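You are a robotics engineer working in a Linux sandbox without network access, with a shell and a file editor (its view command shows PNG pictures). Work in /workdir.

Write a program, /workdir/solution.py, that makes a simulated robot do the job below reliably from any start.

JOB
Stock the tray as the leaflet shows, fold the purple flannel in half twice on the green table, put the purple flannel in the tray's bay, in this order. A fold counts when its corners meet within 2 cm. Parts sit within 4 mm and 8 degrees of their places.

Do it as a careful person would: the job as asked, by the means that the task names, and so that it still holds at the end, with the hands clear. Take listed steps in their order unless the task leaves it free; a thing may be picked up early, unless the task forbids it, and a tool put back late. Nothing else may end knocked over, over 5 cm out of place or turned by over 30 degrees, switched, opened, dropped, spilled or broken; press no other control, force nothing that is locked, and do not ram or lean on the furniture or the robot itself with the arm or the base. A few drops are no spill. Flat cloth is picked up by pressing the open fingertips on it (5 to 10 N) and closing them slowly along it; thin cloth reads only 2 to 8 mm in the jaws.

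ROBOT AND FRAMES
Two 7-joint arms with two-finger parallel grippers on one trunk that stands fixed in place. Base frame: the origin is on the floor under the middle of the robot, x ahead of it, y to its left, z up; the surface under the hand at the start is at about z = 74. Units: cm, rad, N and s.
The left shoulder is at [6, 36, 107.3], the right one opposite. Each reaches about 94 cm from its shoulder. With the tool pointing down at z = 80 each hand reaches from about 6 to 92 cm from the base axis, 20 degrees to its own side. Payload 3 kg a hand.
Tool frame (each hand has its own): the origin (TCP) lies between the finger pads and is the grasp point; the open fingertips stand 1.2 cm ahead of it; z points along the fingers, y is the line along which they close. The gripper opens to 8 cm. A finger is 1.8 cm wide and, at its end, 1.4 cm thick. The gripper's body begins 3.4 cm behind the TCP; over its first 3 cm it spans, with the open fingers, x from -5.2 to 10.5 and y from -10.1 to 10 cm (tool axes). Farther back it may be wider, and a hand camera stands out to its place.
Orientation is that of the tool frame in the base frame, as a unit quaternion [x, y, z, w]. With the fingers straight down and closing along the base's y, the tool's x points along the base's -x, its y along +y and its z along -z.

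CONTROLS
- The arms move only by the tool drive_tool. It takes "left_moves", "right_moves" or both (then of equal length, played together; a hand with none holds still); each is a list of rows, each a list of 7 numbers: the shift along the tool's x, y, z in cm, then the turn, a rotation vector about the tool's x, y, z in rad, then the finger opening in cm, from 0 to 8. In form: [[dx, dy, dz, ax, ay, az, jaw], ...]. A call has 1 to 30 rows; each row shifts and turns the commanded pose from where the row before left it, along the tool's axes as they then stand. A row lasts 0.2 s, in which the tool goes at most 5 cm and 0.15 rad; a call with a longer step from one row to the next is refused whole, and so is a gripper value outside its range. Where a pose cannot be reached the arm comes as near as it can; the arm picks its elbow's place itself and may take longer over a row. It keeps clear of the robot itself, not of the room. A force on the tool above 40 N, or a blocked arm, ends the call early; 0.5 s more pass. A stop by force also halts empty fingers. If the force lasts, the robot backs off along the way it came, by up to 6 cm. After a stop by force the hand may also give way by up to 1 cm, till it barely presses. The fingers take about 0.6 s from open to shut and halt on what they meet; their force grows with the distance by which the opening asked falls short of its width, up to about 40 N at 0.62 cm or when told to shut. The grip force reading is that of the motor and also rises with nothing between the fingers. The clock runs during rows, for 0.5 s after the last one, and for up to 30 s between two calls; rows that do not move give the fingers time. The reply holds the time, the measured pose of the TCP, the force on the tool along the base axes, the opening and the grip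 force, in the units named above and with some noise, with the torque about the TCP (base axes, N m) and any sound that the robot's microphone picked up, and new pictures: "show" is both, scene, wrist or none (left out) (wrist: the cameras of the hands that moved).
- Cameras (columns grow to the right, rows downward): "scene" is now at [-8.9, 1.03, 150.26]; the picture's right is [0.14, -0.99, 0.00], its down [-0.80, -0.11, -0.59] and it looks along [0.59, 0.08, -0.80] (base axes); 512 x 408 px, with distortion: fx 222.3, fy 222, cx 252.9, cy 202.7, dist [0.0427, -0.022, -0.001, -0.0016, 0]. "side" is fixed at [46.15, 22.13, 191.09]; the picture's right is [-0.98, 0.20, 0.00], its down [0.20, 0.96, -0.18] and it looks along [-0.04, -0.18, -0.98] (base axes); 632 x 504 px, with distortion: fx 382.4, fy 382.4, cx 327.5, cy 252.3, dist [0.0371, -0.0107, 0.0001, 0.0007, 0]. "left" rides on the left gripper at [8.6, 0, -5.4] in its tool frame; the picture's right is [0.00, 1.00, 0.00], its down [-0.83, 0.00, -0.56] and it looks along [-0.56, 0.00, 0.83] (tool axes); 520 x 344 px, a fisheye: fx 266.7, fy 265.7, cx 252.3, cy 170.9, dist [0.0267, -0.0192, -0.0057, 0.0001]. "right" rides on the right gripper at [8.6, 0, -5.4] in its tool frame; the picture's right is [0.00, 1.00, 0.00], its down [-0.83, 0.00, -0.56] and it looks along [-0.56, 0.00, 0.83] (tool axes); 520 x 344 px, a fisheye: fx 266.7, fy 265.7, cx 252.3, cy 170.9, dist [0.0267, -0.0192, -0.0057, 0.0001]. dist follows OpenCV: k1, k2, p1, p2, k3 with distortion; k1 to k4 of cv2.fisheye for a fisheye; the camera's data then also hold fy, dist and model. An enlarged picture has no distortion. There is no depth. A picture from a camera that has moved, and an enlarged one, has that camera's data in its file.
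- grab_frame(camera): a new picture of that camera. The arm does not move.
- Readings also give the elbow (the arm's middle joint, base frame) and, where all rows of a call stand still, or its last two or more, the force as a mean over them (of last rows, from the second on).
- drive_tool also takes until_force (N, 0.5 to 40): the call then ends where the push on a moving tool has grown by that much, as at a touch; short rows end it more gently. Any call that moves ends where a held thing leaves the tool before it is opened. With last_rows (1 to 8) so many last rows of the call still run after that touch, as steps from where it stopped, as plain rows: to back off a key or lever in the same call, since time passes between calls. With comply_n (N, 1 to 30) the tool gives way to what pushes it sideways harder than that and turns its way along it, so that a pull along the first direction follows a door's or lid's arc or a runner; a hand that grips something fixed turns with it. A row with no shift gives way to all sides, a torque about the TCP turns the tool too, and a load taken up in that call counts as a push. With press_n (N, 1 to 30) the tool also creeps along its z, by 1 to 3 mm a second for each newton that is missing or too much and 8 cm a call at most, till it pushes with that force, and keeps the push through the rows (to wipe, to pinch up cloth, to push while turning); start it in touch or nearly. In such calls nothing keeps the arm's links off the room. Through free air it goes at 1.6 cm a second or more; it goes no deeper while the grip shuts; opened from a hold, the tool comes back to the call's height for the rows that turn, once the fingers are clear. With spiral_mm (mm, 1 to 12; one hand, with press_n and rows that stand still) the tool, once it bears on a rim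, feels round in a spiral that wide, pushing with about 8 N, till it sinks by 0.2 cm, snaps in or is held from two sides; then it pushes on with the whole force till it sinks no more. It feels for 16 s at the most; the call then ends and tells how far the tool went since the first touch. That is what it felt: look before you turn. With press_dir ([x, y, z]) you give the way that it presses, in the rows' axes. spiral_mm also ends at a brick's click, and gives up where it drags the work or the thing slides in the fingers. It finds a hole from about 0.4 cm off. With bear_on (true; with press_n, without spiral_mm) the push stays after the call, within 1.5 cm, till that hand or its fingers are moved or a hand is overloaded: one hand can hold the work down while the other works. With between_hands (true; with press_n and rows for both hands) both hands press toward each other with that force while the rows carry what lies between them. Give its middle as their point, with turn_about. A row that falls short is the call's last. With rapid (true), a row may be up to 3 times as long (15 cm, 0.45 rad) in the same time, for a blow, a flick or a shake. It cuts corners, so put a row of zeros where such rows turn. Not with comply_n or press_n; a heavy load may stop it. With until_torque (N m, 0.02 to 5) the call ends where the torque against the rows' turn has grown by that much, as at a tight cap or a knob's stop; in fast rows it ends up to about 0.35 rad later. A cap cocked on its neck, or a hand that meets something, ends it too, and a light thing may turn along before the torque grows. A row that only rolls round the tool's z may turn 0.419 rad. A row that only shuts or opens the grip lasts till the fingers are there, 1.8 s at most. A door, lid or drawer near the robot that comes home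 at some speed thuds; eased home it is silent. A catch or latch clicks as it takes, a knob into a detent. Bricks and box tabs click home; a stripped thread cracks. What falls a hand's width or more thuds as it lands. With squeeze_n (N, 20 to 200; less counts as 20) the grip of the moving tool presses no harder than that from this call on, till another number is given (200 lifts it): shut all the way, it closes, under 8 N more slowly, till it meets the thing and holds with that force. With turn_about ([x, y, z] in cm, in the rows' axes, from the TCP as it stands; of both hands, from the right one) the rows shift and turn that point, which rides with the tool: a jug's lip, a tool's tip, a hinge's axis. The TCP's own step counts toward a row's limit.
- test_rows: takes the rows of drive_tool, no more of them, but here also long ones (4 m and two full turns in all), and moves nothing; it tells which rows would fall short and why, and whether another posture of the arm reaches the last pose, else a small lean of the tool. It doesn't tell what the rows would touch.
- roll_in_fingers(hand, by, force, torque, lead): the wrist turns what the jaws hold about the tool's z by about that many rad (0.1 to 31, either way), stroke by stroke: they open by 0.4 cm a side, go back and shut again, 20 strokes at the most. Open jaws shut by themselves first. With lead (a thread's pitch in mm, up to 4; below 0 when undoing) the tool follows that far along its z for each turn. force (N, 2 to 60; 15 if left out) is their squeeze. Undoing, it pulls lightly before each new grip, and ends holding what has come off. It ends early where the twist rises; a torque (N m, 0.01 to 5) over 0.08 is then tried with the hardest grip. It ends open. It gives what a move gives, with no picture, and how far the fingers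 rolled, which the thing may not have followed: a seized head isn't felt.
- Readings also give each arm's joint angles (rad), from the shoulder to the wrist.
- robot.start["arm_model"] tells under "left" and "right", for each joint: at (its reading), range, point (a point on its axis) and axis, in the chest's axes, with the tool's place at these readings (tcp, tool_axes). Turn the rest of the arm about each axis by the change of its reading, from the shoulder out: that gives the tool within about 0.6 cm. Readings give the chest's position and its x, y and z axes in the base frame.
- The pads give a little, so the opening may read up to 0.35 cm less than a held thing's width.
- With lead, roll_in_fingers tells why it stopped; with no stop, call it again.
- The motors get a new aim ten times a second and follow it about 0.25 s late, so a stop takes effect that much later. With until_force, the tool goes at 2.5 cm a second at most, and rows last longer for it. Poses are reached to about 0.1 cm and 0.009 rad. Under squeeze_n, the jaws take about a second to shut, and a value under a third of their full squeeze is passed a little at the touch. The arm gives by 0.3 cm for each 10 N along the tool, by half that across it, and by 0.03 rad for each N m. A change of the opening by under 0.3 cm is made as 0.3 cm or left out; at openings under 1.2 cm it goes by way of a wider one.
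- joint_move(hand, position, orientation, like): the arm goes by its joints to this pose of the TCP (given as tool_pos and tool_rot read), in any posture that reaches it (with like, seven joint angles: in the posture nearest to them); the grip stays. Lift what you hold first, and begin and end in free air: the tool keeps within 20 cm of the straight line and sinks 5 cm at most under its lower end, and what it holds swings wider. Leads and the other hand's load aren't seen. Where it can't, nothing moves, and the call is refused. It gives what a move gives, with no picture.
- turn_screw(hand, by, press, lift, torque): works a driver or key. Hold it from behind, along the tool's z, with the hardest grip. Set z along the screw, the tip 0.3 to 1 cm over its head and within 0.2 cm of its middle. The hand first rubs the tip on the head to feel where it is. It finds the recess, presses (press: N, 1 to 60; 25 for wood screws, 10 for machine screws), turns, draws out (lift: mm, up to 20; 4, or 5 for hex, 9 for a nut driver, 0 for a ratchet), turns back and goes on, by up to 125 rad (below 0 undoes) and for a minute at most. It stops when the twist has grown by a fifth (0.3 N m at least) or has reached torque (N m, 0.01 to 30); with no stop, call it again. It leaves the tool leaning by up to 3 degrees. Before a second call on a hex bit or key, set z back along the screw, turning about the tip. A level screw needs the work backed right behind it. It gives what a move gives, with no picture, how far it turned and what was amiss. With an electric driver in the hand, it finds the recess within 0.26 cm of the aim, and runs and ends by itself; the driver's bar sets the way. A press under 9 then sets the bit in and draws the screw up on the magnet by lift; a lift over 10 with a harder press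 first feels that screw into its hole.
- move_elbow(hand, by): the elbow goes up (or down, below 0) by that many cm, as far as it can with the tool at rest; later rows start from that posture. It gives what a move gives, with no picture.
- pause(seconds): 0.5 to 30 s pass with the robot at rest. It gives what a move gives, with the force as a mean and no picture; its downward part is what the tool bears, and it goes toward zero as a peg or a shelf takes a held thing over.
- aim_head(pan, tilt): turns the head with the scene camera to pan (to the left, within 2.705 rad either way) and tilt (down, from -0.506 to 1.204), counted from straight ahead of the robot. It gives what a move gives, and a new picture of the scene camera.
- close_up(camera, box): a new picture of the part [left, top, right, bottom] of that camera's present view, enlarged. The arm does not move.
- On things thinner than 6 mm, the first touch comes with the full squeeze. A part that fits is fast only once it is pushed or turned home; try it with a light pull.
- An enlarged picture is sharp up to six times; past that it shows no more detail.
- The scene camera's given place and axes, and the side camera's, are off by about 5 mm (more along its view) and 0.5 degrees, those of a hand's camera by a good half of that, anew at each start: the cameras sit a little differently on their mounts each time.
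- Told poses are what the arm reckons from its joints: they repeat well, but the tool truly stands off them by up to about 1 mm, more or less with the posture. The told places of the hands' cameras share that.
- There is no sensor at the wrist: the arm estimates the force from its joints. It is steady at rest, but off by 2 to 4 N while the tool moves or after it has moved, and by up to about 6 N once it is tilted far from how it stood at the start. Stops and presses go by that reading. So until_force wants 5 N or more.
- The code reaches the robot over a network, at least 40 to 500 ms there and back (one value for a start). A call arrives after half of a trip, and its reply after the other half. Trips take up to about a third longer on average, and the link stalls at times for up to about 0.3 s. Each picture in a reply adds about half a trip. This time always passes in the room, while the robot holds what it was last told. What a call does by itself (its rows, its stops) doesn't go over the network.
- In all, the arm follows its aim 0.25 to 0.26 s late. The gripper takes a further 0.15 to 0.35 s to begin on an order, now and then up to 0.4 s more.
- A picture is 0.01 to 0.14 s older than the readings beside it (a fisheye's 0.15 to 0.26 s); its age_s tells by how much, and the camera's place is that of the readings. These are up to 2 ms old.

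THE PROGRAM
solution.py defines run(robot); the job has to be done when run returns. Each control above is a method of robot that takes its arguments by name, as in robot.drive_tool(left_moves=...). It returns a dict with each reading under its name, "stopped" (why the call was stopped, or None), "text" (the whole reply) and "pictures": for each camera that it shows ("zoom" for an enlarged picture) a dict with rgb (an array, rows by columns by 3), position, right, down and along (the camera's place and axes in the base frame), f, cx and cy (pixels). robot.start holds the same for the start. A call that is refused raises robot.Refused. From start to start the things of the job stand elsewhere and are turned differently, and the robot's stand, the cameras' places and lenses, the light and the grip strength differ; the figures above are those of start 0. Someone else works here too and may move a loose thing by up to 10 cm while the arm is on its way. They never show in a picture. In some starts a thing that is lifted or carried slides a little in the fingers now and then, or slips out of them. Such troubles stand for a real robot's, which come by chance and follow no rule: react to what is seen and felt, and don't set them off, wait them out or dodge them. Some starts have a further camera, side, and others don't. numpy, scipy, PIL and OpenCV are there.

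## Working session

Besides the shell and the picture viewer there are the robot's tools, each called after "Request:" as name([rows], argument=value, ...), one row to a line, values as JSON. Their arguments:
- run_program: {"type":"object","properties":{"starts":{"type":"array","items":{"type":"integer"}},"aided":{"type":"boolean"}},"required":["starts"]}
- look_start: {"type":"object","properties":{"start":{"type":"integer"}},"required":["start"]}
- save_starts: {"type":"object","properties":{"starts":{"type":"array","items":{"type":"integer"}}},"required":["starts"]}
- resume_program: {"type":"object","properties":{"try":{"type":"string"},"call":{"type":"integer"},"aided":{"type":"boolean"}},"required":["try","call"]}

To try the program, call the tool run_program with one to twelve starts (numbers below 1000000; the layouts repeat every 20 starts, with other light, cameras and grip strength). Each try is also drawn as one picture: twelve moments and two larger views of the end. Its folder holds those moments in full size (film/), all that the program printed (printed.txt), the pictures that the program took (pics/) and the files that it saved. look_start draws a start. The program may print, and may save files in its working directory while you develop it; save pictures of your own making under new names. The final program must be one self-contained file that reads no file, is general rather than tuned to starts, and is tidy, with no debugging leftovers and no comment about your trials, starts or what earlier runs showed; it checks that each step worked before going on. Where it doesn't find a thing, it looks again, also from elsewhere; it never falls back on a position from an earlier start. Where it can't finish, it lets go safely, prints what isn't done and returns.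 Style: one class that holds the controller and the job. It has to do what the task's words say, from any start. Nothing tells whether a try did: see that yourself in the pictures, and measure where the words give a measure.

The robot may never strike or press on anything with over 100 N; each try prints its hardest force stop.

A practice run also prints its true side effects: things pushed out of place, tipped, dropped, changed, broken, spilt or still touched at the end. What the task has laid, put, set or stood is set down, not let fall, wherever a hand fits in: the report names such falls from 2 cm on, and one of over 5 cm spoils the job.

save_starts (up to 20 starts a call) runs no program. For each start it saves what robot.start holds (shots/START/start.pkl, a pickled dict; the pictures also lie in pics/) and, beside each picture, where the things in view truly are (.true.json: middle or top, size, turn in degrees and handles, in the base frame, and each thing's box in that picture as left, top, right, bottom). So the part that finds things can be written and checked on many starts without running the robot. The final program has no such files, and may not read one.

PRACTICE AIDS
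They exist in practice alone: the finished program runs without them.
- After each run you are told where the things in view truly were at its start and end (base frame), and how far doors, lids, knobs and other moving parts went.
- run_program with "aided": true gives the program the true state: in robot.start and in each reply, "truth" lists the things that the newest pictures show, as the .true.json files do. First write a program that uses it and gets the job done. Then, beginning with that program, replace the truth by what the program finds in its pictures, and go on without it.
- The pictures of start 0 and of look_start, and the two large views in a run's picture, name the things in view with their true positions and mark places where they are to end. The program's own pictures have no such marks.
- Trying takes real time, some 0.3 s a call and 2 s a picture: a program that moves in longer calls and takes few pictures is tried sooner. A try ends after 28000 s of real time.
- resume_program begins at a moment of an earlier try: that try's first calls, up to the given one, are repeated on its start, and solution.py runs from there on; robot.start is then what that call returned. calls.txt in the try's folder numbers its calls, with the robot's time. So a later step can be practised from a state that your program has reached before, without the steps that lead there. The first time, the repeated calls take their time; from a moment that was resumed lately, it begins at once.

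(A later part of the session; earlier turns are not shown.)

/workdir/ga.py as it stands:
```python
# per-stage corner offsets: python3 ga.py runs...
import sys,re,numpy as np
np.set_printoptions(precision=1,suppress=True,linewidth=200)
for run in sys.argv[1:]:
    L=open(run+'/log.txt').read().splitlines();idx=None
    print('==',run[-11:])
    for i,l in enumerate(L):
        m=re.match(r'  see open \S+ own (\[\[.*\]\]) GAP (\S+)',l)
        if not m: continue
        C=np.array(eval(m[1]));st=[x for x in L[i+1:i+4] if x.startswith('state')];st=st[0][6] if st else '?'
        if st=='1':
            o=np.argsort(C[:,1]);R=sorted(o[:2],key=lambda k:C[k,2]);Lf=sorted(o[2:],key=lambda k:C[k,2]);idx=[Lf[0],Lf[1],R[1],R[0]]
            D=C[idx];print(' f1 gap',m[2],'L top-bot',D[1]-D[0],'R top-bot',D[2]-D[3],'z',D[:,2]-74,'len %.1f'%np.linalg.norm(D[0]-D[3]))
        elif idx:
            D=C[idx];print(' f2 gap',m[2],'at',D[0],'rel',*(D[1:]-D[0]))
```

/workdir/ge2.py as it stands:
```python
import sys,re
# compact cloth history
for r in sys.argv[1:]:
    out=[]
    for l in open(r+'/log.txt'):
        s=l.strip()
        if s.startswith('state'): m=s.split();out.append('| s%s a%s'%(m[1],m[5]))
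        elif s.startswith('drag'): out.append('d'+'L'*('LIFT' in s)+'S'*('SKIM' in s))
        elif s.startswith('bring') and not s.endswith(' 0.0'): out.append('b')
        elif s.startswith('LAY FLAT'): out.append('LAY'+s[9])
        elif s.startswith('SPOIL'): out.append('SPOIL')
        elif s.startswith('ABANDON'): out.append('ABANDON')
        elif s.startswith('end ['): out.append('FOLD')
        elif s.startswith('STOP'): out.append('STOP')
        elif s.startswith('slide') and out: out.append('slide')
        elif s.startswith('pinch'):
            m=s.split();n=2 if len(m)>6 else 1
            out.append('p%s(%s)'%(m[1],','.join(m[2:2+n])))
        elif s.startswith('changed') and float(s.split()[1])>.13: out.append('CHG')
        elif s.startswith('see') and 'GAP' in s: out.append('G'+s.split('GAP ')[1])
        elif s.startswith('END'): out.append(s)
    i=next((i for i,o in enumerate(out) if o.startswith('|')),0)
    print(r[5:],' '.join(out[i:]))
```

Request:
run_program(starts=[97,98,99,121,122,123,124,126,128,134,135,131], aided=true)

```text
start 97: the program ran to its end; ended at 603 s after 287 calls; force stops 0; side effects: none; picture: runs/040_start97/film.png
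truly, at the start (base frame, cm): little green bottle middle [51.0, 51.1, 78.0], turned 87.0 degrees; little pink bottle middle [61.5, -8.4, 78.0], turned -116.0 degrees; little black bottle middle [44.9, 22.3, 78.0], turned 69.0 degrees; little yellow bottle middle [42.5, 50.9, 78.0], turned 15.0 degrees; blue tumbler middle [48.5, -20.8, 78.0], turned 77.0 degrees; soap dish middle [42.4, 10.2, 75.0], turned -164.0 degrees; guest soap middle [38.8, 0.3, 75.2], turned 16.0 degrees; purple flannel middle [52.8, -32.1, 75.7], its own corners [[47.9, -29.3, 74.3], [48.2, -45.4, 74.4], [54.5, -42.1, 74.8], [62.6, -22.4, 74.3]], 38% lying open; green table top [73.4, -5.0, 74.0], turned -90.0 degrees; tray's bay top [60.4, 14.8, 74.6], turned -90.0 degrees; welcome tray middle [60.4, 22.0, 75.4], turned -90.0 degrees; leaflet middle [94.4, 21.7, 87.3], turned -97.0 degrees
truly, at the end (base frame, cm): little green bottle middle [68.6, 37.2, 78.6], turned -88.0 degrees; little pink bottle middle [63.1, 37.1, 78.6], turned -92.0 degrees; little black bottle middle [57.7, 37.2, 78.6], turned -88.0 degrees; little yellow bottle middle [52.2, 37.1, 78.6], turned -92.0 degrees; blue tumbler middle [65.6, 30.2, 78.6], turned 135.0 degrees; soap dish middle [55.6, 30.3, 75.6], turned -90.0 degrees; guest soap middle [55.6, 30.6, 76.3], turned 91.0 degrees; purple flannel middle [60.1, 14.5, 75.9], its own corners [[68.2, 9.1, 76.8], [67.2, 7.3, 76.9], [67.0, 9.1, 75.5], [67.2, 8.7, 74.9]], 27% lying open; green table top [73.4, -5.0, 74.0], turned -90.0 degrees; tray's bay top [60.4, 14.8, 74.6], turned -90.0 degrees
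The tray is stocked and holds the folded flannel.

start 98: the program ran to its end; ended at 511 s after 259 calls; force stops 0; side effects: none; picture: runs/040_start98/film.png
truly, at the start (base frame, cm): little green bottle middle [40.8, 52.5, 78.0], turned 133.0 degrees; little pink bottle middle [50.4, 0.5, 78.0], turned -60.0 degrees; little black bottle middle [35.7, 40.7, 78.0], turned -48.0 degrees; little yellow bottle middle [32.1, 34.9, 78.0], turned -175.0 degrees; blue tumbler middle [38.8, 26.2, 78.0], turned -99.0 degrees; soap dish middle [33.9, 11.9, 75.0], turned -89.0 degrees; guest soap middle [37.1, -10.5, 75.2], turned 75.0 degrees; purple flannel middle [54.7, -32.0, 75.5], its own corners [[49.8, -28.6, 74.3], [50.5, -45.6, 74.4], [54.8, -41.8, 74.8], [65.3, -23.3, 74.3]], 39% lying open; green table top [68.4, 0.0, 74.0], turned -90.0 degrees; tray's bay top [55.4, 19.8, 74.6], turned -90.0 degrees; welcome tray middle [55.4, 27.0, 75.4], turned -90.0 degrees; leaflet middle [80.7, 25.6, 87.3], turned -95.0 degrees
truly, at the end (base frame, cm): little green bottle middle [63.6, 42.2, 78.6], turned -90.0 degrees; little pink bottle middle [58.1, 42.2, 78.6], turned -92.0 degrees; little black bottle middle [52.8, 42.2, 78.6], turned -90.0 degrees; little yellow bottle middle [47.4, 42.2, 78.6], turned -89.0 degrees; blue tumbler middle [60.6, 35.1, 78.6], turned -70.0 degrees; soap dish middle [50.5, 35.3, 75.6], turned -90.0 degrees; guest soap middle [50.6, 35.3, 76.3], turned 90.0 degrees; purple flannel middle [53.1, -7.5, 74.3], its own corners [[70.0, 4.5, 74.3], [65.4, -24.2, 74.5], [36.0, -19.8, 74.6], [41.1, 9.2, 74.5]], 100% lying open; green table top [68.4, 0.0, 74.0], turned -90.0 degrees; tray's bay top [55.4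, 19.8, 74.6], turned -90.0 degrees
Stopped: the flannel was not found
Not in its place: the folded flannel

start 99: the program ran to its end; ended at 532 s after 273 calls; force stops 0; side effects: none; picture: runs/040_start99/film.png
truly, at the start (base frame, cm): little green bottle middle [46.3, 31.5, 78.0], turned 82.0 degrees; little pink bottle middle [56.0, 45.9, 78.0], turned 150.0 degrees; little black bottle middle [43.0, 45.0, 78.0], turned 141.0 degrees; little yellow bottle middle [40.8, 22.1, 78.0], turned 45.0 degrees; blue tumbler middle [40.8, 13.8, 78.0], turned 114.0 degrees; soap dish middle [46.3, -11.8, 75.0], turned 123.0 degrees; guest soap middle [57.0, -3.7, 75.2], turned -114.0 degrees; purple flannel middle [58.2, -38.4, 75.6], its own corners [[54.1, -34.9, 74.3], [51.7, -50.6, 74.4], [56.5, -48.5, 74.9], [70.0, -31.2, 74.3]], 38% lying open; green table top [73.4, -5.0, 74.0], turned -90.0 degrees; tray's bay top [60.4, 14.8, 74.6], turned -90.0 degrees; welcome tray middle [60.4, 22.0, 75.4], turned -90.0 degrees; leaflet middle [96.7, 19.7, 87.3], turned -101.0 degrees
truly, at the end (base frame, cm): little green bottle middle [68.6, 37.1, 78.6], turned -90.0 degrees; little pink bottle middle [63.2, 37.1, 78.6], turned -88.0 degrees; little black bottle middle [57.8, 37.2, 78.6], turned -88.0 degrees; little yellow bottle middle [52.4, 37.1, 78.6], turned -92.0 degrees; blue tumbler middle [65.6, 30.1, 78.6], turned 145.0 degrees; soap dish middle [55.4, 30.1, 75.6], turned 90.0 degrees; guest soap middle [55.3, 30.0, 76.3], turned -87.0 degrees; purple flannel middle [60.5, 15.5, 75.8], its own corners [[67.1, 10.0, 75.4], [67.2, 6.9, 74.9], [67.5, 8.3, 76.3], [67.5, 10.6, 75.1]], 27% lying open; green table top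 [73.4, -5.0, 74.0], turned -90.0 degrees; tray's bay top [60.4, 14.8, 74.6], turned -90.0 degrees
The tray is stocked and holds the folded flannel.

start 121: the program ran to its end; ended at 564 s after 259 calls; force stops 0; side effects: none; picture: runs/040_start121/film.png
truly, at the start (base frame, cm): little green bottle middle [46.1, 49.2, 78.0], turned -56.0 degrees; little pink bottle middle [51.2, 25.7, 78.0], turned 8.0 degrees; little black bottle middle [49.3, 41.3, 78.0], turned 30.0 degrees; little yellow bottle middle [53.4, 50.7, 78.0], turned 14.0 degrees; blue tumbler middle [64.8, 0.9, 78.0], turned -139.0 degrees; soap dish middle [50.6, 15.1, 75.0], turned -174.0 degrees; guest soap middle [58.8, -10.0, 75.2], turned 40.0 degrees; purple flannel middle [73.5, -24.1, 75.7], its own corners [[69.6, -19.5, 74.3], [63.4, -34.2, 74.4], [72.5, -31.4, 75.1], [85.6, -18.3, 74.3]], 38% lying open; green table top [83.4, 0.0, 74.0], turned -90.0 degrees; tray's bay top [70.4, 19.9, 74.6], turned -90.0 degrees; welcome tray middle [70.4, 27.0, 75.4], turned -90.0 degrees
truly, at the end (base frame, cm): little green bottle middle [78.6, 42.2, 78.6], turned -88.0 degrees; little pink bottle middle [73.2, 42.1, 78.6], turned -92.0 degrees; little black bottle middle [67.8, 42.2, 78.6], turned -91.0 degrees; little yellow bottle middle [62.4, 42.1, 78.6], turned -92.0 degrees; blue tumbler middle [75.7, 35.3, 78.6], turned -108.0 degrees; soap dish middle [65.4, 35.2, 75.6], turned 90.0 degrees; guest soap middle [65.4, 35.1, 76.3], turned 91.0 degrees; purple flannel middle [69.9, 20.5, 75.9], its own corners [[77.5, 14.5, 76.7], [76.3, 12.4, 77.2], [76.7, 14.1, 75.4], [75.9, 14.0, 74.9]], 27% lying open; green table top [83.4, 0.0, 74.0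], turned -90.0 degrees; tray's bay top [70.4, 19.8, 74.6], turned -90.0 degrees
The tray is stocked and holds the folded flannel.

start 122: the program ran to its end; ended at 1031 s after 507 calls; force stops 0; side effects: none; picture: runs/040_start122/film.png
truly, at the start (base frame, cm): little green bottle middle [58.2, 55.4, 78.0], turned -56.0 degrees; little pink bottle middle [39.1, 16.6, 78.0], turned -89.0 degrees; little black bottle middle [43.3, 51.1, 78.0], turned 84.0 degrees; little yellow bottle middle [43.6, 24.1, 78.0], turned 106.0 degrees; blue tumbler middle [39.4, 37.2, 78.0], turned -2.0 degrees; soap dish middle [40.3, 6.8, 75.0], turned 65.0 degrees; guest soap middle [47.7, -7.1, 75.2], turned -67.0 degrees; purple flannel middle [63.6, -27.2, 75.5], its own corners [[61.7, -21.7, 74.3], [51.4, -34.0, 74.4], [57.7, -36.2, 74.3], [76.8, -26.6, 74.3]], 39% lying open; green table top [73.4, 0.0, 74.0], turned -90.0 degrees; tray's bay top [60.4, 19.8, 74.6], turned -90.0 degrees; welcome tray middle [60.4, 27.0, 75.4], turned -90.0 degrees; leaflet middle [88.6, 35.3, 87.3], turned -90.0 degrees
truly, at the end (base frame, cm): little green bottle middle [68.6, 42.1, 78.6], turned -89.0 degrees; little pink bottle middle [63.2, 42.3, 78.6], turned -88.0 degrees; little black bottle middle [57.8, 42.2, 78.6], turned -90.0 degrees; little yellow bottle middle [52.3, 42.1, 78.6], turned -90.0 degrees; blue tumbler middle [65.5, 35.2, 78.6], turned -31.0 degrees; soap dish middle [55.5, 35.1, 75.6], turned -89.0 degrees; guest soap middle [54.7, 26.5, 76.4], turned 81.0 degrees; purple flannel middle [60.3, 18.8, 76.0], its own corners [[67.4, 11.1, 75.1], [67.7, 13.6, 77.5], [67.8, 12.4, 76.4], [67.4, 12.7, 75.4]], 25% lying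 open; green table top [73.4, 0.0, 74.0], turned -90.0 degrees; tray's bay top [60.4, 19.8, 74.6], turned -90.0 degrees
Not in its place: the soap

start 123: the program ran to its end; ended at 946 s after 468 calls; force stops 0; side effects: none; picture: runs/040_start123/film.png
truly, at the start (base frame, cm): little green bottle middle [50.6, 54.3, 78.0], turned 170.0 degrees; little pink bottle middle [38.9, 34.5, 78.0], turned 73.0 degrees; little black bottle middle [32.6, 32.2, 78.0], turned -124.0 degrees; little yellow bottle middle [34.8, 43.4, 78.0], turned -115.0 degrees; blue tumbler middle [38.2, 22.4, 78.0], turned -110.0 degrees; soap dish middle [37.1, 14.3, 75.0], turned -78.0 degrees; guest soap middle [46.4, 0.0, 75.2], turned 138.0 degrees; purple flannel middle [56.1, -26.9, 76.0], its own corners [[52.6, -22.4, 74.3], [49.3, -35.6, 75.9], [54.9, -35.1, 77.4], [68.5, -22.1, 74.3]], 34% lying open; green table top [68.4, 5.0, 74.0], turned -90.0 degrees; tray's bay top [55.4, 24.8, 74.6], turned -90.0 degrees; welcome tray middle [55.4, 32.0, 75.4], turned -90.0 degrees; leaflet middle [87.0, 37.6, 87.3], turned -86.0 degrees
truly, at the end (base frame, cm): little green bottle middle [63.6, 47.2, 78.6], turned -89.0 degrees; little pink bottle middle [58.2, 47.2, 78.6], turned -91.0 degrees; little black bottle middle [52.8, 47.3, 78.6], turned -89.0 degrees; little yellow bottle middle [47.4, 47.2, 78.6], turned -90.0 degrees; blue tumbler middle [60.7, 40.2, 78.6], turned -79.0 degrees; soap dish middle [50.5, 40.2, 75.6], turned -90.0 degrees; guest soap middle [50.4, 40.2, 76.3], turned -91.0 degrees; purple flannel middle [55.2, 24.2, 76.0], its own corners [[62.4, 19.0, 74.9], [62.8, 17.9, 76.9], [63.2, 20.1, 76.6], [60.9, 16.3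, 75.7]], 26% lying open; green table top [68.4, 5.0, 74.0], turned -90.0 degrees; tray's bay top [55.4, 24.9, 74.6], turned -90.0 degrees
The tray is stocked and holds the folded flannel.

start 124: the program ran to its end; ended at 525 s after 265 calls; force stops 0; side effects: none; picture: runs/040_start124/film.png
truly, at the start (base frame, cm): little green bottle middle [39.4, 11.0, 78.0], turned 143.0 degrees; little pink bottle middle [38.3, 37.4, 78.0], turned -60.0 degrees; little black bottle middle [40.8, 17.6, 78.0], turned 5.0 degrees; little yellow bottle middle [38.1, 50.6, 78.0], turned -32.0 degrees; blue tumbler middle [49.1, -3.2, 78.0], turned 36.0 degrees; soap dish middle [35.1, 25.9, 75.0], turned 10.0 degrees; guest soap middle [41.1, 1.7, 75.2], turned -179.0 degrees; purple flannel middle [51.1, -22.9, 75.6], its own corners [[46.7, -19.5, 74.3], [44.3, -35.5, 74.4], [50.0, -32.8, 74.9], [62.5, -14.4, 74.3]], 38% lying open; green table top [68.4, 5.0, 74.0], turned -90.0 degrees; tray's bay top [55.4, 24.8, 74.6], turned -90.0 degrees; welcome tray middle [55.4, 32.0, 75.4], turned -90.0 degrees; leaflet middle [88.8, 22.7, 87.3], turned -73.0 degrees
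truly, at the end (base frame, cm): little green bottle middle [63.6, 47.1, 78.6], turned -89.0 degrees; little pink bottle middle [58.1, 47.2, 78.6], turned -92.0 degrees; little black bottle middle [52.8, 47.1, 78.6], turned -91.0 degrees; little yellow bottle middle [47.4, 47.2, 78.6], turned -92.0 degrees; blue tumbler middle [60.6, 40.2, 78.6], turned 95.0 degrees; soap dish middle [50.5, 40.2, 75.6], turned -90.0 degrees; guest soap middle [50.5, 40.3, 76.3], turned -90.0 degrees; purple flannel middle [55.2, 25.5, 76.0], its own corners [[61.0, 18.5, 74.9], [62.3, 18.2, 76.9], [61.1, 17.0, 75.6], [60.9, 18.3, 75.4]], 27% lying open; green table top [68.4, 5.0, 74.0], turned -90.0 degrees; tray's bay top [55.4, 24.8, 74.6], turned -90.0 degrees
The tray is stocked and holds the folded flannel.

start 126: the program ran to its end; ended at 687 s after 345 calls; force stops 0; side effects: none; picture: runs/040_start126/film.png
truly, at the start (base frame, cm): little green bottle middle [43.8, 15.7, 78.0], turned 133.0 degrees; little pink bottle middle [43.4, 50.2, 78.0], turned -17.0 degrees; little black bottle middle [45.4, 57.9, 78.0], turned 121.0 degrees; little yellow bottle middle [42.5, 38.5, 78.0], turned -16.0 degrees; blue tumbler middle [39.0, 27.2, 78.0], turned -111.0 degrees; soap dish middle [52.8, 7.6, 75.0], turned -112.0 degrees; guest soap middle [41.6, 1.8, 75.2], turned -120.0 degrees; purple flannel middle [54.8, -29.4, 75.6], its own corners [[49.4, -26.8, 74.3], [51.0, -42.8, 74.4], [57.0, -39.6, 74.3], [64.0, -19.9, 74.3]], 39% lying open; green table top [73.4, 5.0, 74.0], turned -90.0 degrees; tray's bay top [60.4, 24.9, 74.6], turned -90.0 degrees; welcome tray middle [60.4, 32.0, 75.4], turned -90.0 degrees
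truly, at the end (base frame, cm): little green bottle middle [68.6, 47.2, 78.6], turned -90.0 degrees; little pink bottle middle [47.3, 42.6, 75.4], turned -2.0 degrees; little black bottle middle [57.8, 47.2, 78.6], turned -89.0 degrees; little yellow bottle middle [52.4, 47.1, 78.6], turned -92.0 degrees; blue tumbler middle [65.6, 40.2, 78.6], turned -53.0 degrees; soap dish middle [55.5, 40.2, 75.6], turned -90.0 degrees; guest soap middle [55.5, 40.2, 76.3], turned -90.0 degrees; purple flannel middle [59.8, 25.5, 75.9], its own corners [[67.4, 19.4, 77.0], [67.2, 17.8, 76.8], [67.4, 20.3, 75.5], [66.9, 21.1, 74.9]], 28% lying open; green table top [73.4, 5.0, 74.0], turned -90.0 degrees; tray's bay top [60.4, 24.9, 74.6], turned -90.0 degrees
Not in its place: the pink bottle

start 128: the program ran to its end; ended at 897 s after 430 calls; force stops 2, the hardest at 43 N; side effects: none; picture: runs/040_start128/film.png
truly, at the start (base frame, cm): little green bottle middle [46.2, 22.8, 78.0], turned -93.0 degrees; little pink bottle middle [41.4, 25.8, 78.0], turned -86.0 degrees; little black bottle middle [46.0, 35.7, 78.0], turned 0.0 degrees; little yellow bottle middle [43.6, 0.6, 78.0], turned -10.0 degrees; blue tumbler middle [41.8, 10.5, 78.0], turned -17.0 degrees; soap dish middle [45.1, -9.2, 75.0], turned -90.0 degrees; guest soap middle [50.9, -24.7, 75.2], turned -153.0 degrees; purple flannel middle [53.4, -37.8, 75.6], its own corners [[51.1, -32.6, 74.3], [41.1, -44.6, 74.4], [47.4, -44.0, 74.9], [66.2, -37.4, 74.4]], 37% lying open; green table top [73.4, -10.0, 74.0], turned -90.0 degrees; tray's bay top [60.4, 9.8, 74.6], turned -90.0 degrees; welcome tray middle [60.4, 17.0, 75.4], turned -90.0 degrees
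truly, at the end (base frame, cm): little green bottle middle [68.5, 32.2, 78.6], turned -89.0 degrees; little pink bottle middle [63.2, 32.2, 78.6], turned -92.0 degrees; little black bottle middle [57.7, 32.2, 78.6], turned -93.0 degrees; little yellow bottle middle [52.4, 32.2, 78.6], turned -92.0 degrees; blue tumbler middle [65.7, 25.2, 78.6], turned 13.0 degrees; soap dish middle [55.4, 25.2, 75.6], turned -90.0 degrees; guest soap middle [55.4, 25.0, 76.3], turned -89.0 degrees; purple flannel middle [60.1, 8.5, 76.0], its own corners [[67.2, 1.8, 75.9], [66.8, 2.8, 77.2], [67.3, 1.1, 75.0], [66.6, 1.8, 75.5]], 25% lying open; green table top [73.4, -10.0, 74.0], turned -90.0 degrees; tray's bay top [60.4, 9.8, 74.6], turned -90.0 degrees
The tray is stocked and holds the folded flannel.

start 134: the program ran to its end; ended at 593 s after 270 calls; force stops 0; side effects: none; picture: runs/040_start134/film.png
truly, at the start (base frame, cm): little green bottle middle [43.3, 39.1, 78.0], turned -157.0 degrees; little pink bottle middle [56.3, -18.3, 78.0], turned 91.0 degrees; little black bottle middle [44.4, 33.2, 78.0], turned -180.0 degrees; little yellow bottle middle [38.3, 26.5, 78.0], turned -133.0 degrees; blue tumbler middle [41.5, 18.6, 78.0], turned -94.0 degrees; soap dish middle [42.3, 6.9, 75.0], turned -64.0 degrees; guest soap middle [47.2, -19.7, 75.2], turned -180.0 degrees; purple flannel middle [57.8, -38.4, 75.7], its own corners [[55.1, -33.5, 74.3], [47.2, -46.8, 74.4], [53.1, -46.6, 76.2], [71.3, -35.2, 74.3]], 37% lying open; green table top [73.4, -10.0, 74.0], turned -90.0 degrees; tray's bay top [60.4, 9.8, 74.6], turned -90.0 degrees; welcome tray middle [60.4, 17.0, 75.4], turned -90.0 degrees; leaflet middle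 [91.5, 10.2, 87.3], turned -97.0 degrees
truly, at the end (base frame, cm): little green bottle middle [68.6, 32.1, 78.6], turned -88.0 degrees; little pink bottle middle [63.2, 32.2, 78.6], turned -88.0 degrees; little black bottle middle [57.8, 32.2, 78.6], turned -88.0 degrees; little yellow bottle middle [52.4, 32.1, 78.6], turned -91.0 degrees; blue tumbler middle [65.5, 25.1, 78.6], turned -128.0 degrees; soap dish middle [55.4, 25.2, 75.6], turned -90.0 degrees; guest soap middle [55.5, 25.2, 76.3], turned -90.0 degrees; purple flannel middle [60.6, 9.4, 76.0], its own corners [[67.4, 2.8, 74.9], [67.6, 3.1, 76.9], [67.4, 1.5, 76.4], [67.1, 2.4, 75.4]], 25% lying open; green table top [73.4, -10.0, 74.0], turned -90.0 degrees; tray's bay top [60.4, 9.8, 74.6], turned -90.0 degrees
The tray is stocked and holds the folded flannel.

start 135: the program ran to its end; ended at 506 s after 257 calls; force stops 0; side effects: none; picture: runs/040_start135/film.png
truly, at the start (base frame, cm): little green bottle middle [43.4, 38.5, 78.0], turned -68.0 degrees; little pink bottle middle [36.0, 20.3, 78.0], turned 125.0 degrees; little black bottle middle [35.2, -7.0, 78.0], turned 99.0 degrees; little yellow bottle middle [36.7, 42.7, 78.0], turned -166.0 degrees; blue tumbler middle [38.0, 7.5, 78.0], turned -135.0 degrees; soap dish middle [37.8, -34.0, 75.0], turned -170.0 degrees; guest soap middle [54.3, -12.7, 75.2], turned -31.0 degrees; purple flannel middle [50.8, -41.7, 75.7], its own corners [[48.4, -35.9, 74.3], [38.5, -48.8, 74.4], [45.2, -49.9, 74.9], [63.7, -41.3, 74.3]], 37% lying open; green table top [68.4, -15.0, 74.0], turned -90.0 degrees; tray's bay top [55.4, 4.8, 74.6], turned -90.0 degrees; welcome tray middle [55.4, 12.0,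 75.4], turned -90.0 degrees
truly, at the end (base frame, cm): little green bottle middle [63.6, 27.3, 78.6], turned -92.0 degrees; little pink bottle middle [58.0, 27.1, 78.6], turned -87.0 degrees; little black bottle middle [52.7, 27.3, 78.6], turned -89.0 degrees; little yellow bottle middle [47.3, 27.2, 78.6], turned -89.0 degrees; blue tumbler middle [60.6, 20.1, 78.6], turned -104.0 degrees; soap dish middle [50.5, 20.2, 75.6], turned -90.0 degrees; guest soap middle [50.5, 20.1, 76.3], turned 90.0 degrees; purple flannel middle [55.7, 5.1, 75.8], its own corners [[62.7, -0.4, 74.9], [62.0, -2.6, 76.2], [62.4, -3.8, 75.1], [62.1, -1.3, 75.0]], 28% lying open; green table top [68.4, -15.0, 74.0], turned -90.0 degrees; tray's bay top [55.4, 4.8, 74.6], turned -90.0 degrees
The tray is stocked and holds the folded flannel.

start 131: the program ran to its end; ended at 922 s after 397 calls; force stops 0; side effects: none; picture: runs/040_start131/film.png
truly, at the start (base frame, cm): little green bottle middle [44.9, 22.7, 78.0], turned 7.0 degrees; little pink bottle middle [49.2, 13.4, 78.0], turned -25.0 degrees; little black bottle middle [60.4, 38.5, 78.0], turned 171.0 degrees; little yellow bottle middle [46.2, 42.9, 78.0], turned -2.0 degrees; blue tumbler middle [48.2, 2.9, 78.0], turned -83.0 degrees; soap dish middle [50.8, -16.4, 75.0], turned -113.0 degrees; guest soap middle [62.7, -13.5, 75.2], turned -11.0 degrees; purple flannel middle [62.2, -43.1, 75.7], its own corners [[59.9, -38.1, 74.3], [50.5, -51.3, 74.4], [57.7, -52.2, 74.8], [75.0, -40.9, 74.3]], 38% lying open; green table top [78.4, -10.0, 74.0], turned -90.0 degrees; tray's bay top [65.4, 9.8, 74.6], turned -90.0 degrees; welcome tray middle [65.4, 17.0, 75.4], turned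 -90.0 degrees; leaflet middle [95.6, 12.0, 87.3], turned -91.0 degrees
truly, at the end (base frame, cm): little green bottle middle [73.6, 32.2, 78.6], turned -89.0 degrees; little pink bottle middle [68.1, 32.2, 78.6], turned -92.0 degrees; little black bottle middle [62.8, 32.1, 78.6], turned -91.0 degrees; little yellow bottle middle [57.4, 32.1, 78.6], turned -91.0 degrees; blue tumbler middle [70.6, 25.2, 78.6], turned -54.0 degrees; soap dish middle [60.5, 25.3, 75.6], turned -90.0 degrees; guest soap middle [60.5, 25.1, 76.3], turned 91.0 degrees; purple flannel middle [65.2, 8.8, 75.9], its own corners [[72.5, 1.2, 75.2], [72.3, 2.8, 76.9], [72.6, 2.4, 75.9], [72.0, 2.5, 75.4]], 25% lying open; green table top [78.4, -10.0, 74.0], turned -90.0 degrees; tray's bay top [65.4, 9.8, 74.6], turned -90.0 degrees
The tray is stocked and holds the folded flannel.
```

```bash
cd /workdir; python3 ge2.py runs/040_* | sed 's/ s0 / /g; s/p1(/(/g' | cut -c1-900; python3 ga.py runs/040_* | cut -c1-200; grep -a -h "WIPE\|wiped\|crease\|^state 2\|^table" runs/040_*/log.txt | cut -c1-130
```

```text
040_start121 | a332 (0.38) d | a697 (0.76) d | a706 (0.78,0.74) LAYF | a674 (0.55,0.27) FOLD G0.58 | s1 a453 p2(0.91) FOLD G1.40 | s2 a238 G1.55 | s2 a245 p4(1.29) G2.42 | s2 a258 END True 7 t 563.5
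040_start122 | a346 (0.41) d | a485 b (0.68) d | a506 (0.43) d | a649 b (0.81) d | a740 (0.45,0.74) LAYF | a893 (0.5,0.45) FOLD G0.71 | s1 a464 p2(0.72) FOLD G1.04 | s2 a242 G1.02 | s2 a245 p4(1.28) G2.52 | s2 a234 END True 6 t 1030.2
040_start123 | a298 (0.73) d | a612 (0.63) d | a814 b (0.66) d | a815 (0.56,0.63) LAYF | a888 (0.42,0.66) FOLD G1.03 | s1 a460 p2(1.01) FOLD G1.78 | s2 a237 G1.78 | s2 a239 p4(1.26) G4.44 | s2 a240 END True 7 t 945.1
040_start124 | a330 (0.58) d | a503 b (0.68) d | a567 (0.44,0.61) LAYF | a886 (0.27,0.48) FOLD G0.89 | s1 a453 p2(0.85) FOLD G1.58 | s2 a239 G1.36 | s2 a242 p4(1.36) G1.70 | s2 a250 END True 7 t 524.5
040_start126 | a332 (0.48) d | a642 (0.45) d | a695 (0.38) d | a724 (0.51) d | a651 (0.51,0.64) LAYF | a794 (0.58,0.38) FOLD G1.58 | s1 a450 p2(0.93) FOLD G1.70 | s2 a239 G1.60 | s2 a244 p4(1.34) G3.31 | s2 a262 END True 6 t 686.4
040_start128 | a330 (0.62) d | a487 b (0.62) d | a484 (0.0,0.53) | a484 (0.0,0.62) | a484 (0.2) dLS STOP | a305 STOP STOP (3.62) d | a351 (0.78) d | a592 (0.6,0.97) LAYF | a763 (0.53,0.93) LAYF | a790 (0.55,1.0) LAYF | a798 (0.6,1.0) LAYF | a798 (0.55) d | a902 b (0.6) d | a904 (0.57,0.45) FOLD G1.49 | s1 a468 p2(0.8) FOLD G1.53 | s2 a243 G1.79 | s2 a240 p4(1.15) G1.77 | s2 a230 END True 7 t 896.3
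040_start131 | a338 (0.61) d | a491 b (0.79) d | a509 (0.68,0.79) LAYF | a737 (0.36) d | a792 (0.61) d | a808 (0.65) d | a802 b (0.65) d | a806 (0.58) d | a804 b (0.61) d | a816 (0.29) d | a825 b (0.65) d | a906 (0.54) d | a896 b (0.43) d | a904 (0.47,0.43) FOLD G1.14 | s1 a467 p2(0.79) FOLD G0.91 | s2 a241 G1.00 | s2 a242 p4(1.26) G1.61 | s2 a235 END True 7 t 920.9
040_start134 | a324 (0.56) d | a513 b (0.87) d | a560 (0.67,0.87) LAYF | a891 (0.57,0.62) FOLD G0.82 | s1 a458 p2(1.13) FOLD G0.98 | s2 a240 G1.30 | s2 a244 p4(1.29) G1.61 | s2 a244 END True 7 t 592.0
040_start135 | a342 (0.44) d | a543 b (0.65) d | a561 (0.48,0.61) LAYF | a902 (0.54,0.54) FOLD G1.12 | s1 a474 p2(0.82) FOLD G1.90 | s2 a247 G1.70 | s2 a250 p4(1.46) G3.41 | s2 a266 END True 7 t 505.4
040_start97 | a319 (0.49) d | a396 (0.68) d | a712 (0.55,0.7) LAYF | a699 (0.44,0.44) FOLD G0.86 | s1 a437 p2(1.04) FOLD G1.34 | s2 a231 G1.39 | s2 a234 p4(1.4) G2.06 | s2 a248 END True 7 t 602.3
040_start98 | a333 (0.44) d | a543 b (0.65) d | a576 (0.65,0.7) LAYF END False 7 t 510.8
040_start99 | a335 (0.43) d | a508 (0.41) d | a805 (0.49,0.43) LAYF | a905 (0.43,0.38) FOLD G1.00 | s1 a468 p2(0.97) FOLD G1.91 | s2 a246 G2.12 | s2 a246 p4(1.32) G3.71 | s2 a257 END True 7 t 531.7
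== 40_start121
 f1 gap 0.58 L top-bot [ 0.  -0.5  2. ] R top-bot [0.3 0.5 0.5] z [0.3 2.3 0.8 0.3] len 29.6
 f2 gap 1.40 at [49.2  0.8 74.3] rel [-0.4 -0.4  0.5] [-0.3  1.   2.2] [-0.4 -0.3  2.2]
 f2 gap 1.55 at [ 76.9 -12.1  74.3] rel [0.5 0.4 0.5] [ 0.3 -0.8  2.3] [0.7 0.7 2.2]
 f2 gap 2.42 at [75.9 14.  74.9] rel [0.8 0.1 0.5] [ 0.4 -1.6  2.3] [1.6 0.5 1.8]
== 40_start122
 f1 gap 0.71 L top-bot [0.4 0.1 0.6] R top-bot [0.1 0.7 1.1] z [0.3 0.9 1.5 0.4] len 29.6
 f2 gap 1.04 at [39.9  4.2 74.3] rel [0.3 0.3 0.5] [0.  1.  1.6] [0.3 0.  2.5]
 f2 gap 1.02 at [ 68.5 -11.3  74.3] rel [-0.1 -0.4  0.5] [ 0.2 -1.   1.6] [-0.3 -0.2  2.4]
 f2 gap 2.52 at [67.4 11.1 75.1] rel [0.  1.6 0.3] [0.4 1.3 1.3] [0.3 2.5 2.4]
== 40_start123
 f1 gap 1.03 L top-bot [-0.9  0.5  0.2] R top-bot [-0.6  0.3  0.2] z [0.5 0.7 0.7 0.5] len 29.1
 f2 gap 1.78 at [36.8  6.7 74.3] rel [-1.   0.3  0.1] [-1.1  1.4  2. ] [-0.8  0.   2.1]
 f2 gap 1.78 at [61.  -6.8 74.3] rel [ 1.1 -0.4  0.1] [ 1.1 -1.4  2. ] [1.  0.2 2. ]
 f2 gap 4.44 at [60.9 16.3 75.7] rel [ 1.5  2.7 -0.8] [1.9 1.6 1.2] [2.3 3.8 0.9]
== 40_start124
 f1 gap 0.89 L top-bot [0.4 0.1 0.5] R top-bot [0.4 0.8 1.4] z [0.4 0.9 1.8 0.4] len 29.5
 f2 gap 1.58 at [36.9  6.5 74.3] rel [0.2 0.2 0.5] [0.5 1.5 0.9] [-0.1  0.4  1.9]
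 f2 gap 1.36 at [62.  -6.9 74.3] rel [-0.1  0.   0.6] [-0.5 -1.2  0.9] [ 0.3 -0.1  2. ]
 f2 gap 1.70 at [61.  18.5 74.9] rel [-0.1 -0.2  0.5] [ 0.1 -1.5  0.7] [ 1.3 -0.3  2. ]
== 40_start126
 f1 gap 1.58 L top-bot [0.1 0.1 1.8] R top-bot [0.9 1.3 0.5] z [0.3 2.1 0.8 0.3] len 29.6
 f2 gap 1.70 at [39.3  5.6 74.3] rel [-0.2  0.2  0.7] [0.  1.7 2.5] [0.2 0.4 2.3]
 f2 gap 1.60 at [67.5 -6.4 74.3] rel [ 0.2 -0.2  0.7] [-0.1 -1.6  2.4] [-0.1 -0.2  2.3]
 f2 gap 3.31 at [66.9 21.1 74.9] rel [ 0.5 -0.8  0.6] [ 0.3 -3.3  1.9] [ 0.5 -1.7  2.1]
== 40_start128
 f1 gap 1.49 L top-bot [-0.8 -0.7  0.2] R top-bot [-0.5  1.4  1.4] z [0.3 0.5 1.7 0.3] len 30.0
 f2 gap 1.53 at [40.2 -3.4 74.3] rel [-0.6 -0.9  0. ] [-0.4  0.4  0.7] [0.2 0.4 2.4]
 f2 gap 1.79 at [ 68.  -21.7  74.3] rel [0.5 1.  0. ] [ 0.4 -0.5  0.7] [-0.3 -0.6  2.3]
 f2 gap 1.77 at [66.6  1.8 75.5] rel [ 0.7 -0.7 -0.5] [0.6 0.  0.4] [0.2 1.  1.7]
== 40_start131
 f1 gap 1.14 L top-bot [0.6 0.5 0.1] R top-bot [-0.3  1.1  1.4] z [0.6 0.7 2.2 0.8] len 29.5
 f2 gap 0.91 at [44.5 -5.3 74.3] rel [0.6 0.6 0.1] [-0.1  0.9  0.7] [0.2 0.7 1.9]
 f2 gap 1.00 at [ 73.7 -21.2  74.3] rel [-0.5 -0.6  0.1] [ 0.1 -1.   0.6] [-0.3 -0.9  1.9]
 f2 gap 1.61 at [72.5  1.2 75.2] rel [-0.5  1.3  0.2] [0.1 1.2 0.7] [-0.2  1.6  1.7]
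== 40_start134
 f1 gap 0.82 L top-bot [0.4 0.  0.6] R top-bot [-0.2  0.8  0.6] z [0.3 0.9 1.2 0.6] len 29.7
 f2 gap 0.98 at [39.5 -7.5 74.3] rel [0.1 0.2 0.5] [-0.3  0.7  1.6] [ 0.1 -0.2  2.1]
 f2 gap 1.30 at [ 66.6 -23.   74.3] rel [0.  0.  0.6] [ 0.4 -0.5  1.6] [0.3 0.8 2.1]
 f2 gap 1.61 at [67.4  2.8 74.9] rel [-0.3 -0.4  0.5] [ 0.  -1.3  1.5] [0.2 0.3 2. ]
== 40_start135
 f1 gap 1.12 L top-bot [0.3 0.2 0.5] R top-bot [-0.5  1.   0.7] z [0.3 0.8 1.5 0.8] len 29.6
 f2 gap 1.90 at [ 37.5 -11.2  74.3] rel [0.2 0.4 0.4] [0.  1.9 1.2] [1.4 1.  1.6]
 f2 gap 1.70 at [ 62.2 -26.9  74.3] rel [ 0.  -0.2  0.5] [ 0.  -1.7  1.1] [-1.  -0.7  1.7]
 f2 gap 3.41 at [62.7 -0.4 74.9] rel [-0.6 -0.9  0.1] [-0.3 -3.4  0.2] [-0.7 -2.2  1.3]
== 040_start97
 f1 gap 0.86 L top-bot [ 0.7 -0.5  1.7] R top-bot [0.4 0.6 0.6] z [0.4 2.1 0.9 0.3] len 29.6
 f2 gap 1.34 at [38.8 -2.8 74.3] rel [ 0.4 -0.2  0.6] [0.4 0.9 2.4] [-0.2 -0.3  2.3]
 f2 gap 1.39 at [ 67.4 -17.1  74.3] rel [-0.4  0.3  0.6] [-0.4 -0.7  2.3] [0.3 0.5 2.3]
 f2 gap 2.06 at [67.2  8.7 74.9] rel [-0.2  0.4  0.6] [ 0.  -1.4  2. ] [1.  0.4 1.9]
== 040_start98
== 040_start99
 f1 gap 1.00 L top-bot [0.8 0.  0.9] R top-bot [-0.6  0.8  0.9] z [1.1 2.  1.8 0.9] len 29.0
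 f2 gap 1.91 at [40.9 -1.3 74.5] rel [0.8 0.3 0.4] [ 0.2  1.9 -0.2] [0.3 0.7 1.4]
 f2 gap 2.12 at [ 68.6 -15.   74.5] rel [-0.7 -0.5  0.4] [ 0.3 -2.1 -0.2] [-0.2 -1.   1.4]
 f2 gap 3.71 at [67.5 10.6 75.1] rel [-0.4 -0.6  0.3] [-0.3 -3.7 -0.2] [ 0.  -2.3  1.2]
table 44.5 -74.01279503601441 [ 44.49 -73.96]
state 2 t 498.4 area 238 [15.57 16.02] fill 0.95 beyond 23.3 [-14.4  -32.45] 1
  WIPE z2.82 1.9 [-1.2, -1.5, 5.2] turn 179 [70.65 -4.96]
    wiped [-1.1, -1.3, 3.9]
state 2 t 519.7 area 245 [15.91 16.25] fill 0.95 beyond 23.2 [  0.52 -32.09] 177
    crease 0.555570642089352
state 2 t 555.3 area 258 [16.49 17.07] fill 0.92 beyond -1.5 [ 0.03 -6.99] 179
table 34.5 -73.92851034568837 [ 34.59 -73.88]
state 2 t 960.0 area 242 [15.55 16.19] fill 0.96 beyond 20.8 [-13.58 -30.02] -1
  WIPE z2.83 1.8 [-1.1, 0.3, 5.6] turn -179 [60.73 -4.88]
    wiped [-2.2, 2.3, 4.3]
state 2 t 982.8 area 245 [15.51 16.44] fill 0.96 beyond 23.8 [  0.54 -32.92] -177
    crease 0.02121464470483796
state 2 t 1022.5 area 234 [15.97 15.67] fill 0.94 beyond -0.9 [ 0.03 -8.71] -177
table 29.5 -68.95041062100262 [ 29.49 -68.92]
state 2 t 880.9 area 237 [15.52 16.02] fill 0.95 beyond 22.2 [-12.44 -31.04] 5
  WIPE z2.67 -1.0 [-1.4, -0.3, 5.3] turn 175 [55.6   0.08]
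    wiped [-1.7, -1.2, 2.9]
state 2 t 902.4 area 239 [15.41 16.11] fill 0.96 beyond 23.5 [  0.36 -32.16] 173
    crease 0.21294059453670433
state 2 t 938.0 area 240 [16.08 16.11] fill 0.93 beyond -0.6 [ 0.1  -8.42] -178
table 29.5 -68.95715740861576 [ 29.46 -68.95]
state 2 t 460.2 area 239 [15.63 16.02] fill 0.95 beyond 22.6 [-11.05 -31.34] 4
  WIPE z2.81 0.6 [0.3, 0.0, 4.3] turn 176 [55.49  0.05]
    wiped [-2.1, 1.4, 4.4]
state 2 t 482.3 area 242 [15.63 16.1 ] fill 0.96 beyond 23.4 [  0.45 -32.41] 175
    crease 0.05608992477114943
state 2 t 518.1 area 250 [15.91 16.79] fill 0.94 beyond -1.3 [-0.07 -6.9 ] 178
table 34.5 -68.99666733960211 [ 34.55 -68.93]
state 2 t 623.1 area 239 [15.47 16.29] fill 0.95 beyond 23.1 [-14.08 -31.88] 3
  WIPE z2.64 -1.2 [0.5, -2.0, 5.2] turn 177 [60.75  0.07]
    wiped [-2.0, -1.6, 1.0]
state 2 t 645.3 area 244 [15.76 16.44] fill 0.94 beyond 23.1 [  0.65 -31.84] 176
    crease 0.765543204268056
state 2 t 679.3 area 262 [16.   17.67] fill 0.93 beyond -0.1 [-0.64 -6.49] -175
table 34.5 -83.95936107748533 [ 34.54 -83.91]
state 2 t 833.7 area 243 [15.44 16.13] fill 0.97 beyond 18.8 [-13.73 -28.07] -1
  WIPE z2.85 -0.1 [-0.6, -0.3, 4.1] turn -179 [ 60.68 -14.91]
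    wiped [-3.7, 1.6, 2.5]
state 2 t 855.5 area 240 [15.36 16.08] fill 0.97 beyond 23.5 [  0.23 -32.8 ] -177
    crease -0.08157090276855819
state 2 t 888.6 area 230 [15.48 15.52] fill 0.96 beyond -0.7 [-0.3  -8.88] 179
table 39.5 -83.97792366395623 [ 39.48 -83.89]
state 2 t 850.9 area 241 [15.52 15.93] fill 0.97 beyond 19.9 [-13.8  -29.25] 0
  WIPE z2.83 1.9 [-0.1, 1.5, 4.9] turn -180 [ 65.76 -14.89]
    wiped [-1.4, 0.2, 2.0]
state 2 t 874.5 area 242 [15.48 16.09] fill 0.97 beyond 24.0 [  0.39 -33.16] -177
    crease -0.2213998756342067
state 2 t 911.7 area 235 [15.94 15.4 ] fill 0.96 beyond -0.8 [ 0.19 -8.8 ] -179
table 34.5 -84.04515685015357 [ 34.45 -84.03]
state 2 t 526.2 area 240 [15.54 16.01] fill 0.97 beyond 22.2 [-13.82 -31.31] 3
  WIPE z2.75 -0.3 [0.0, -1.2, 5.5] turn 177 [ 60.51 -15.03]
    wiped [-0.3, -1.5, 4.6]
state 2 t 547.4 area 244 [15.87 16.12] fill 0.95 beyond 23.9 [ -0.31 -32.9 ] 176
    crease -0.0033989948897250105
state 2 t 583.6 area 244 [15.84 16.36] fill 0.94 beyond -0.9 [ 0.26 -8.14] 179
table 30.0 -89.11406360934838 [ 29.48 -88.99]
state 2 t 441.6 area 247 [15.47 16.47] fill 0.97 beyond 20.2 [-11.16 -29.24] 1
  WIPE z2.78 -0.2 [-1.7, -1.3, 5.0] turn 180 [ 55.84 -19.99]
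    wiped [-1.2, -0.3, 3.6]
state 2 t 463.2 area 250 [15.74 16.64] fill 0.95 beyond 24.1 [ -0.24 -32.95] 176
    crease 0.09070082195829698
state 2 t 497.9 area 266 [15.71 17.45] fill 0.97 beyond -1.1 [ 0.24 -7.4 ] 179
table 34.0 -79.0 [ 34.53 -78.98]
state 2 t 534.8 area 231 [15.22 15.96] fill 0.95 beyond 21.8 [-14.6  -31.01] 1
  WIPE z2.89 0.8 [0.0, -1.2, 4.8] turn 179 [60.67 -9.98]
    wiped [-1.0, 0.5, 3.4]
state 2 t 555.7 area 234 [15.43 16.03] fill 0.95 beyond 23.1 [  0.45 -32.08] 176
    crease 0.42986628919046244
state 2 t 594.6 area 248 [16.15 16.32] fill 0.94 beyond -0.5 [-0.27 -8.15] -173
table 29.5 -73.99542300219164 [ 29.45 -73.94]
table 34.5 -79.11602853597562 [ 34.53 -79.  ]
state 2 t 471.1 area 246 [15.54 16.62] fill 0.95 beyond 20.6 [-12.85 -29.62] -2
  WIPE z2.61 0.8 [-4.5, -2.4, 6.3] turn -177 [60.9  -9.99]
    wiped [-2.4, 1.2, 5.6]
state 2 t 491.0 area 246 [15.69 16.78] fill 0.93 beyond 23.6 [  0.26 -32.74] -175
    crease 0.22820719128630154
state 2 t 524.4 area 257 [15.69 17.72] fill 0.93 beyond -0.9 [ 0.04 -6.74] 179
```

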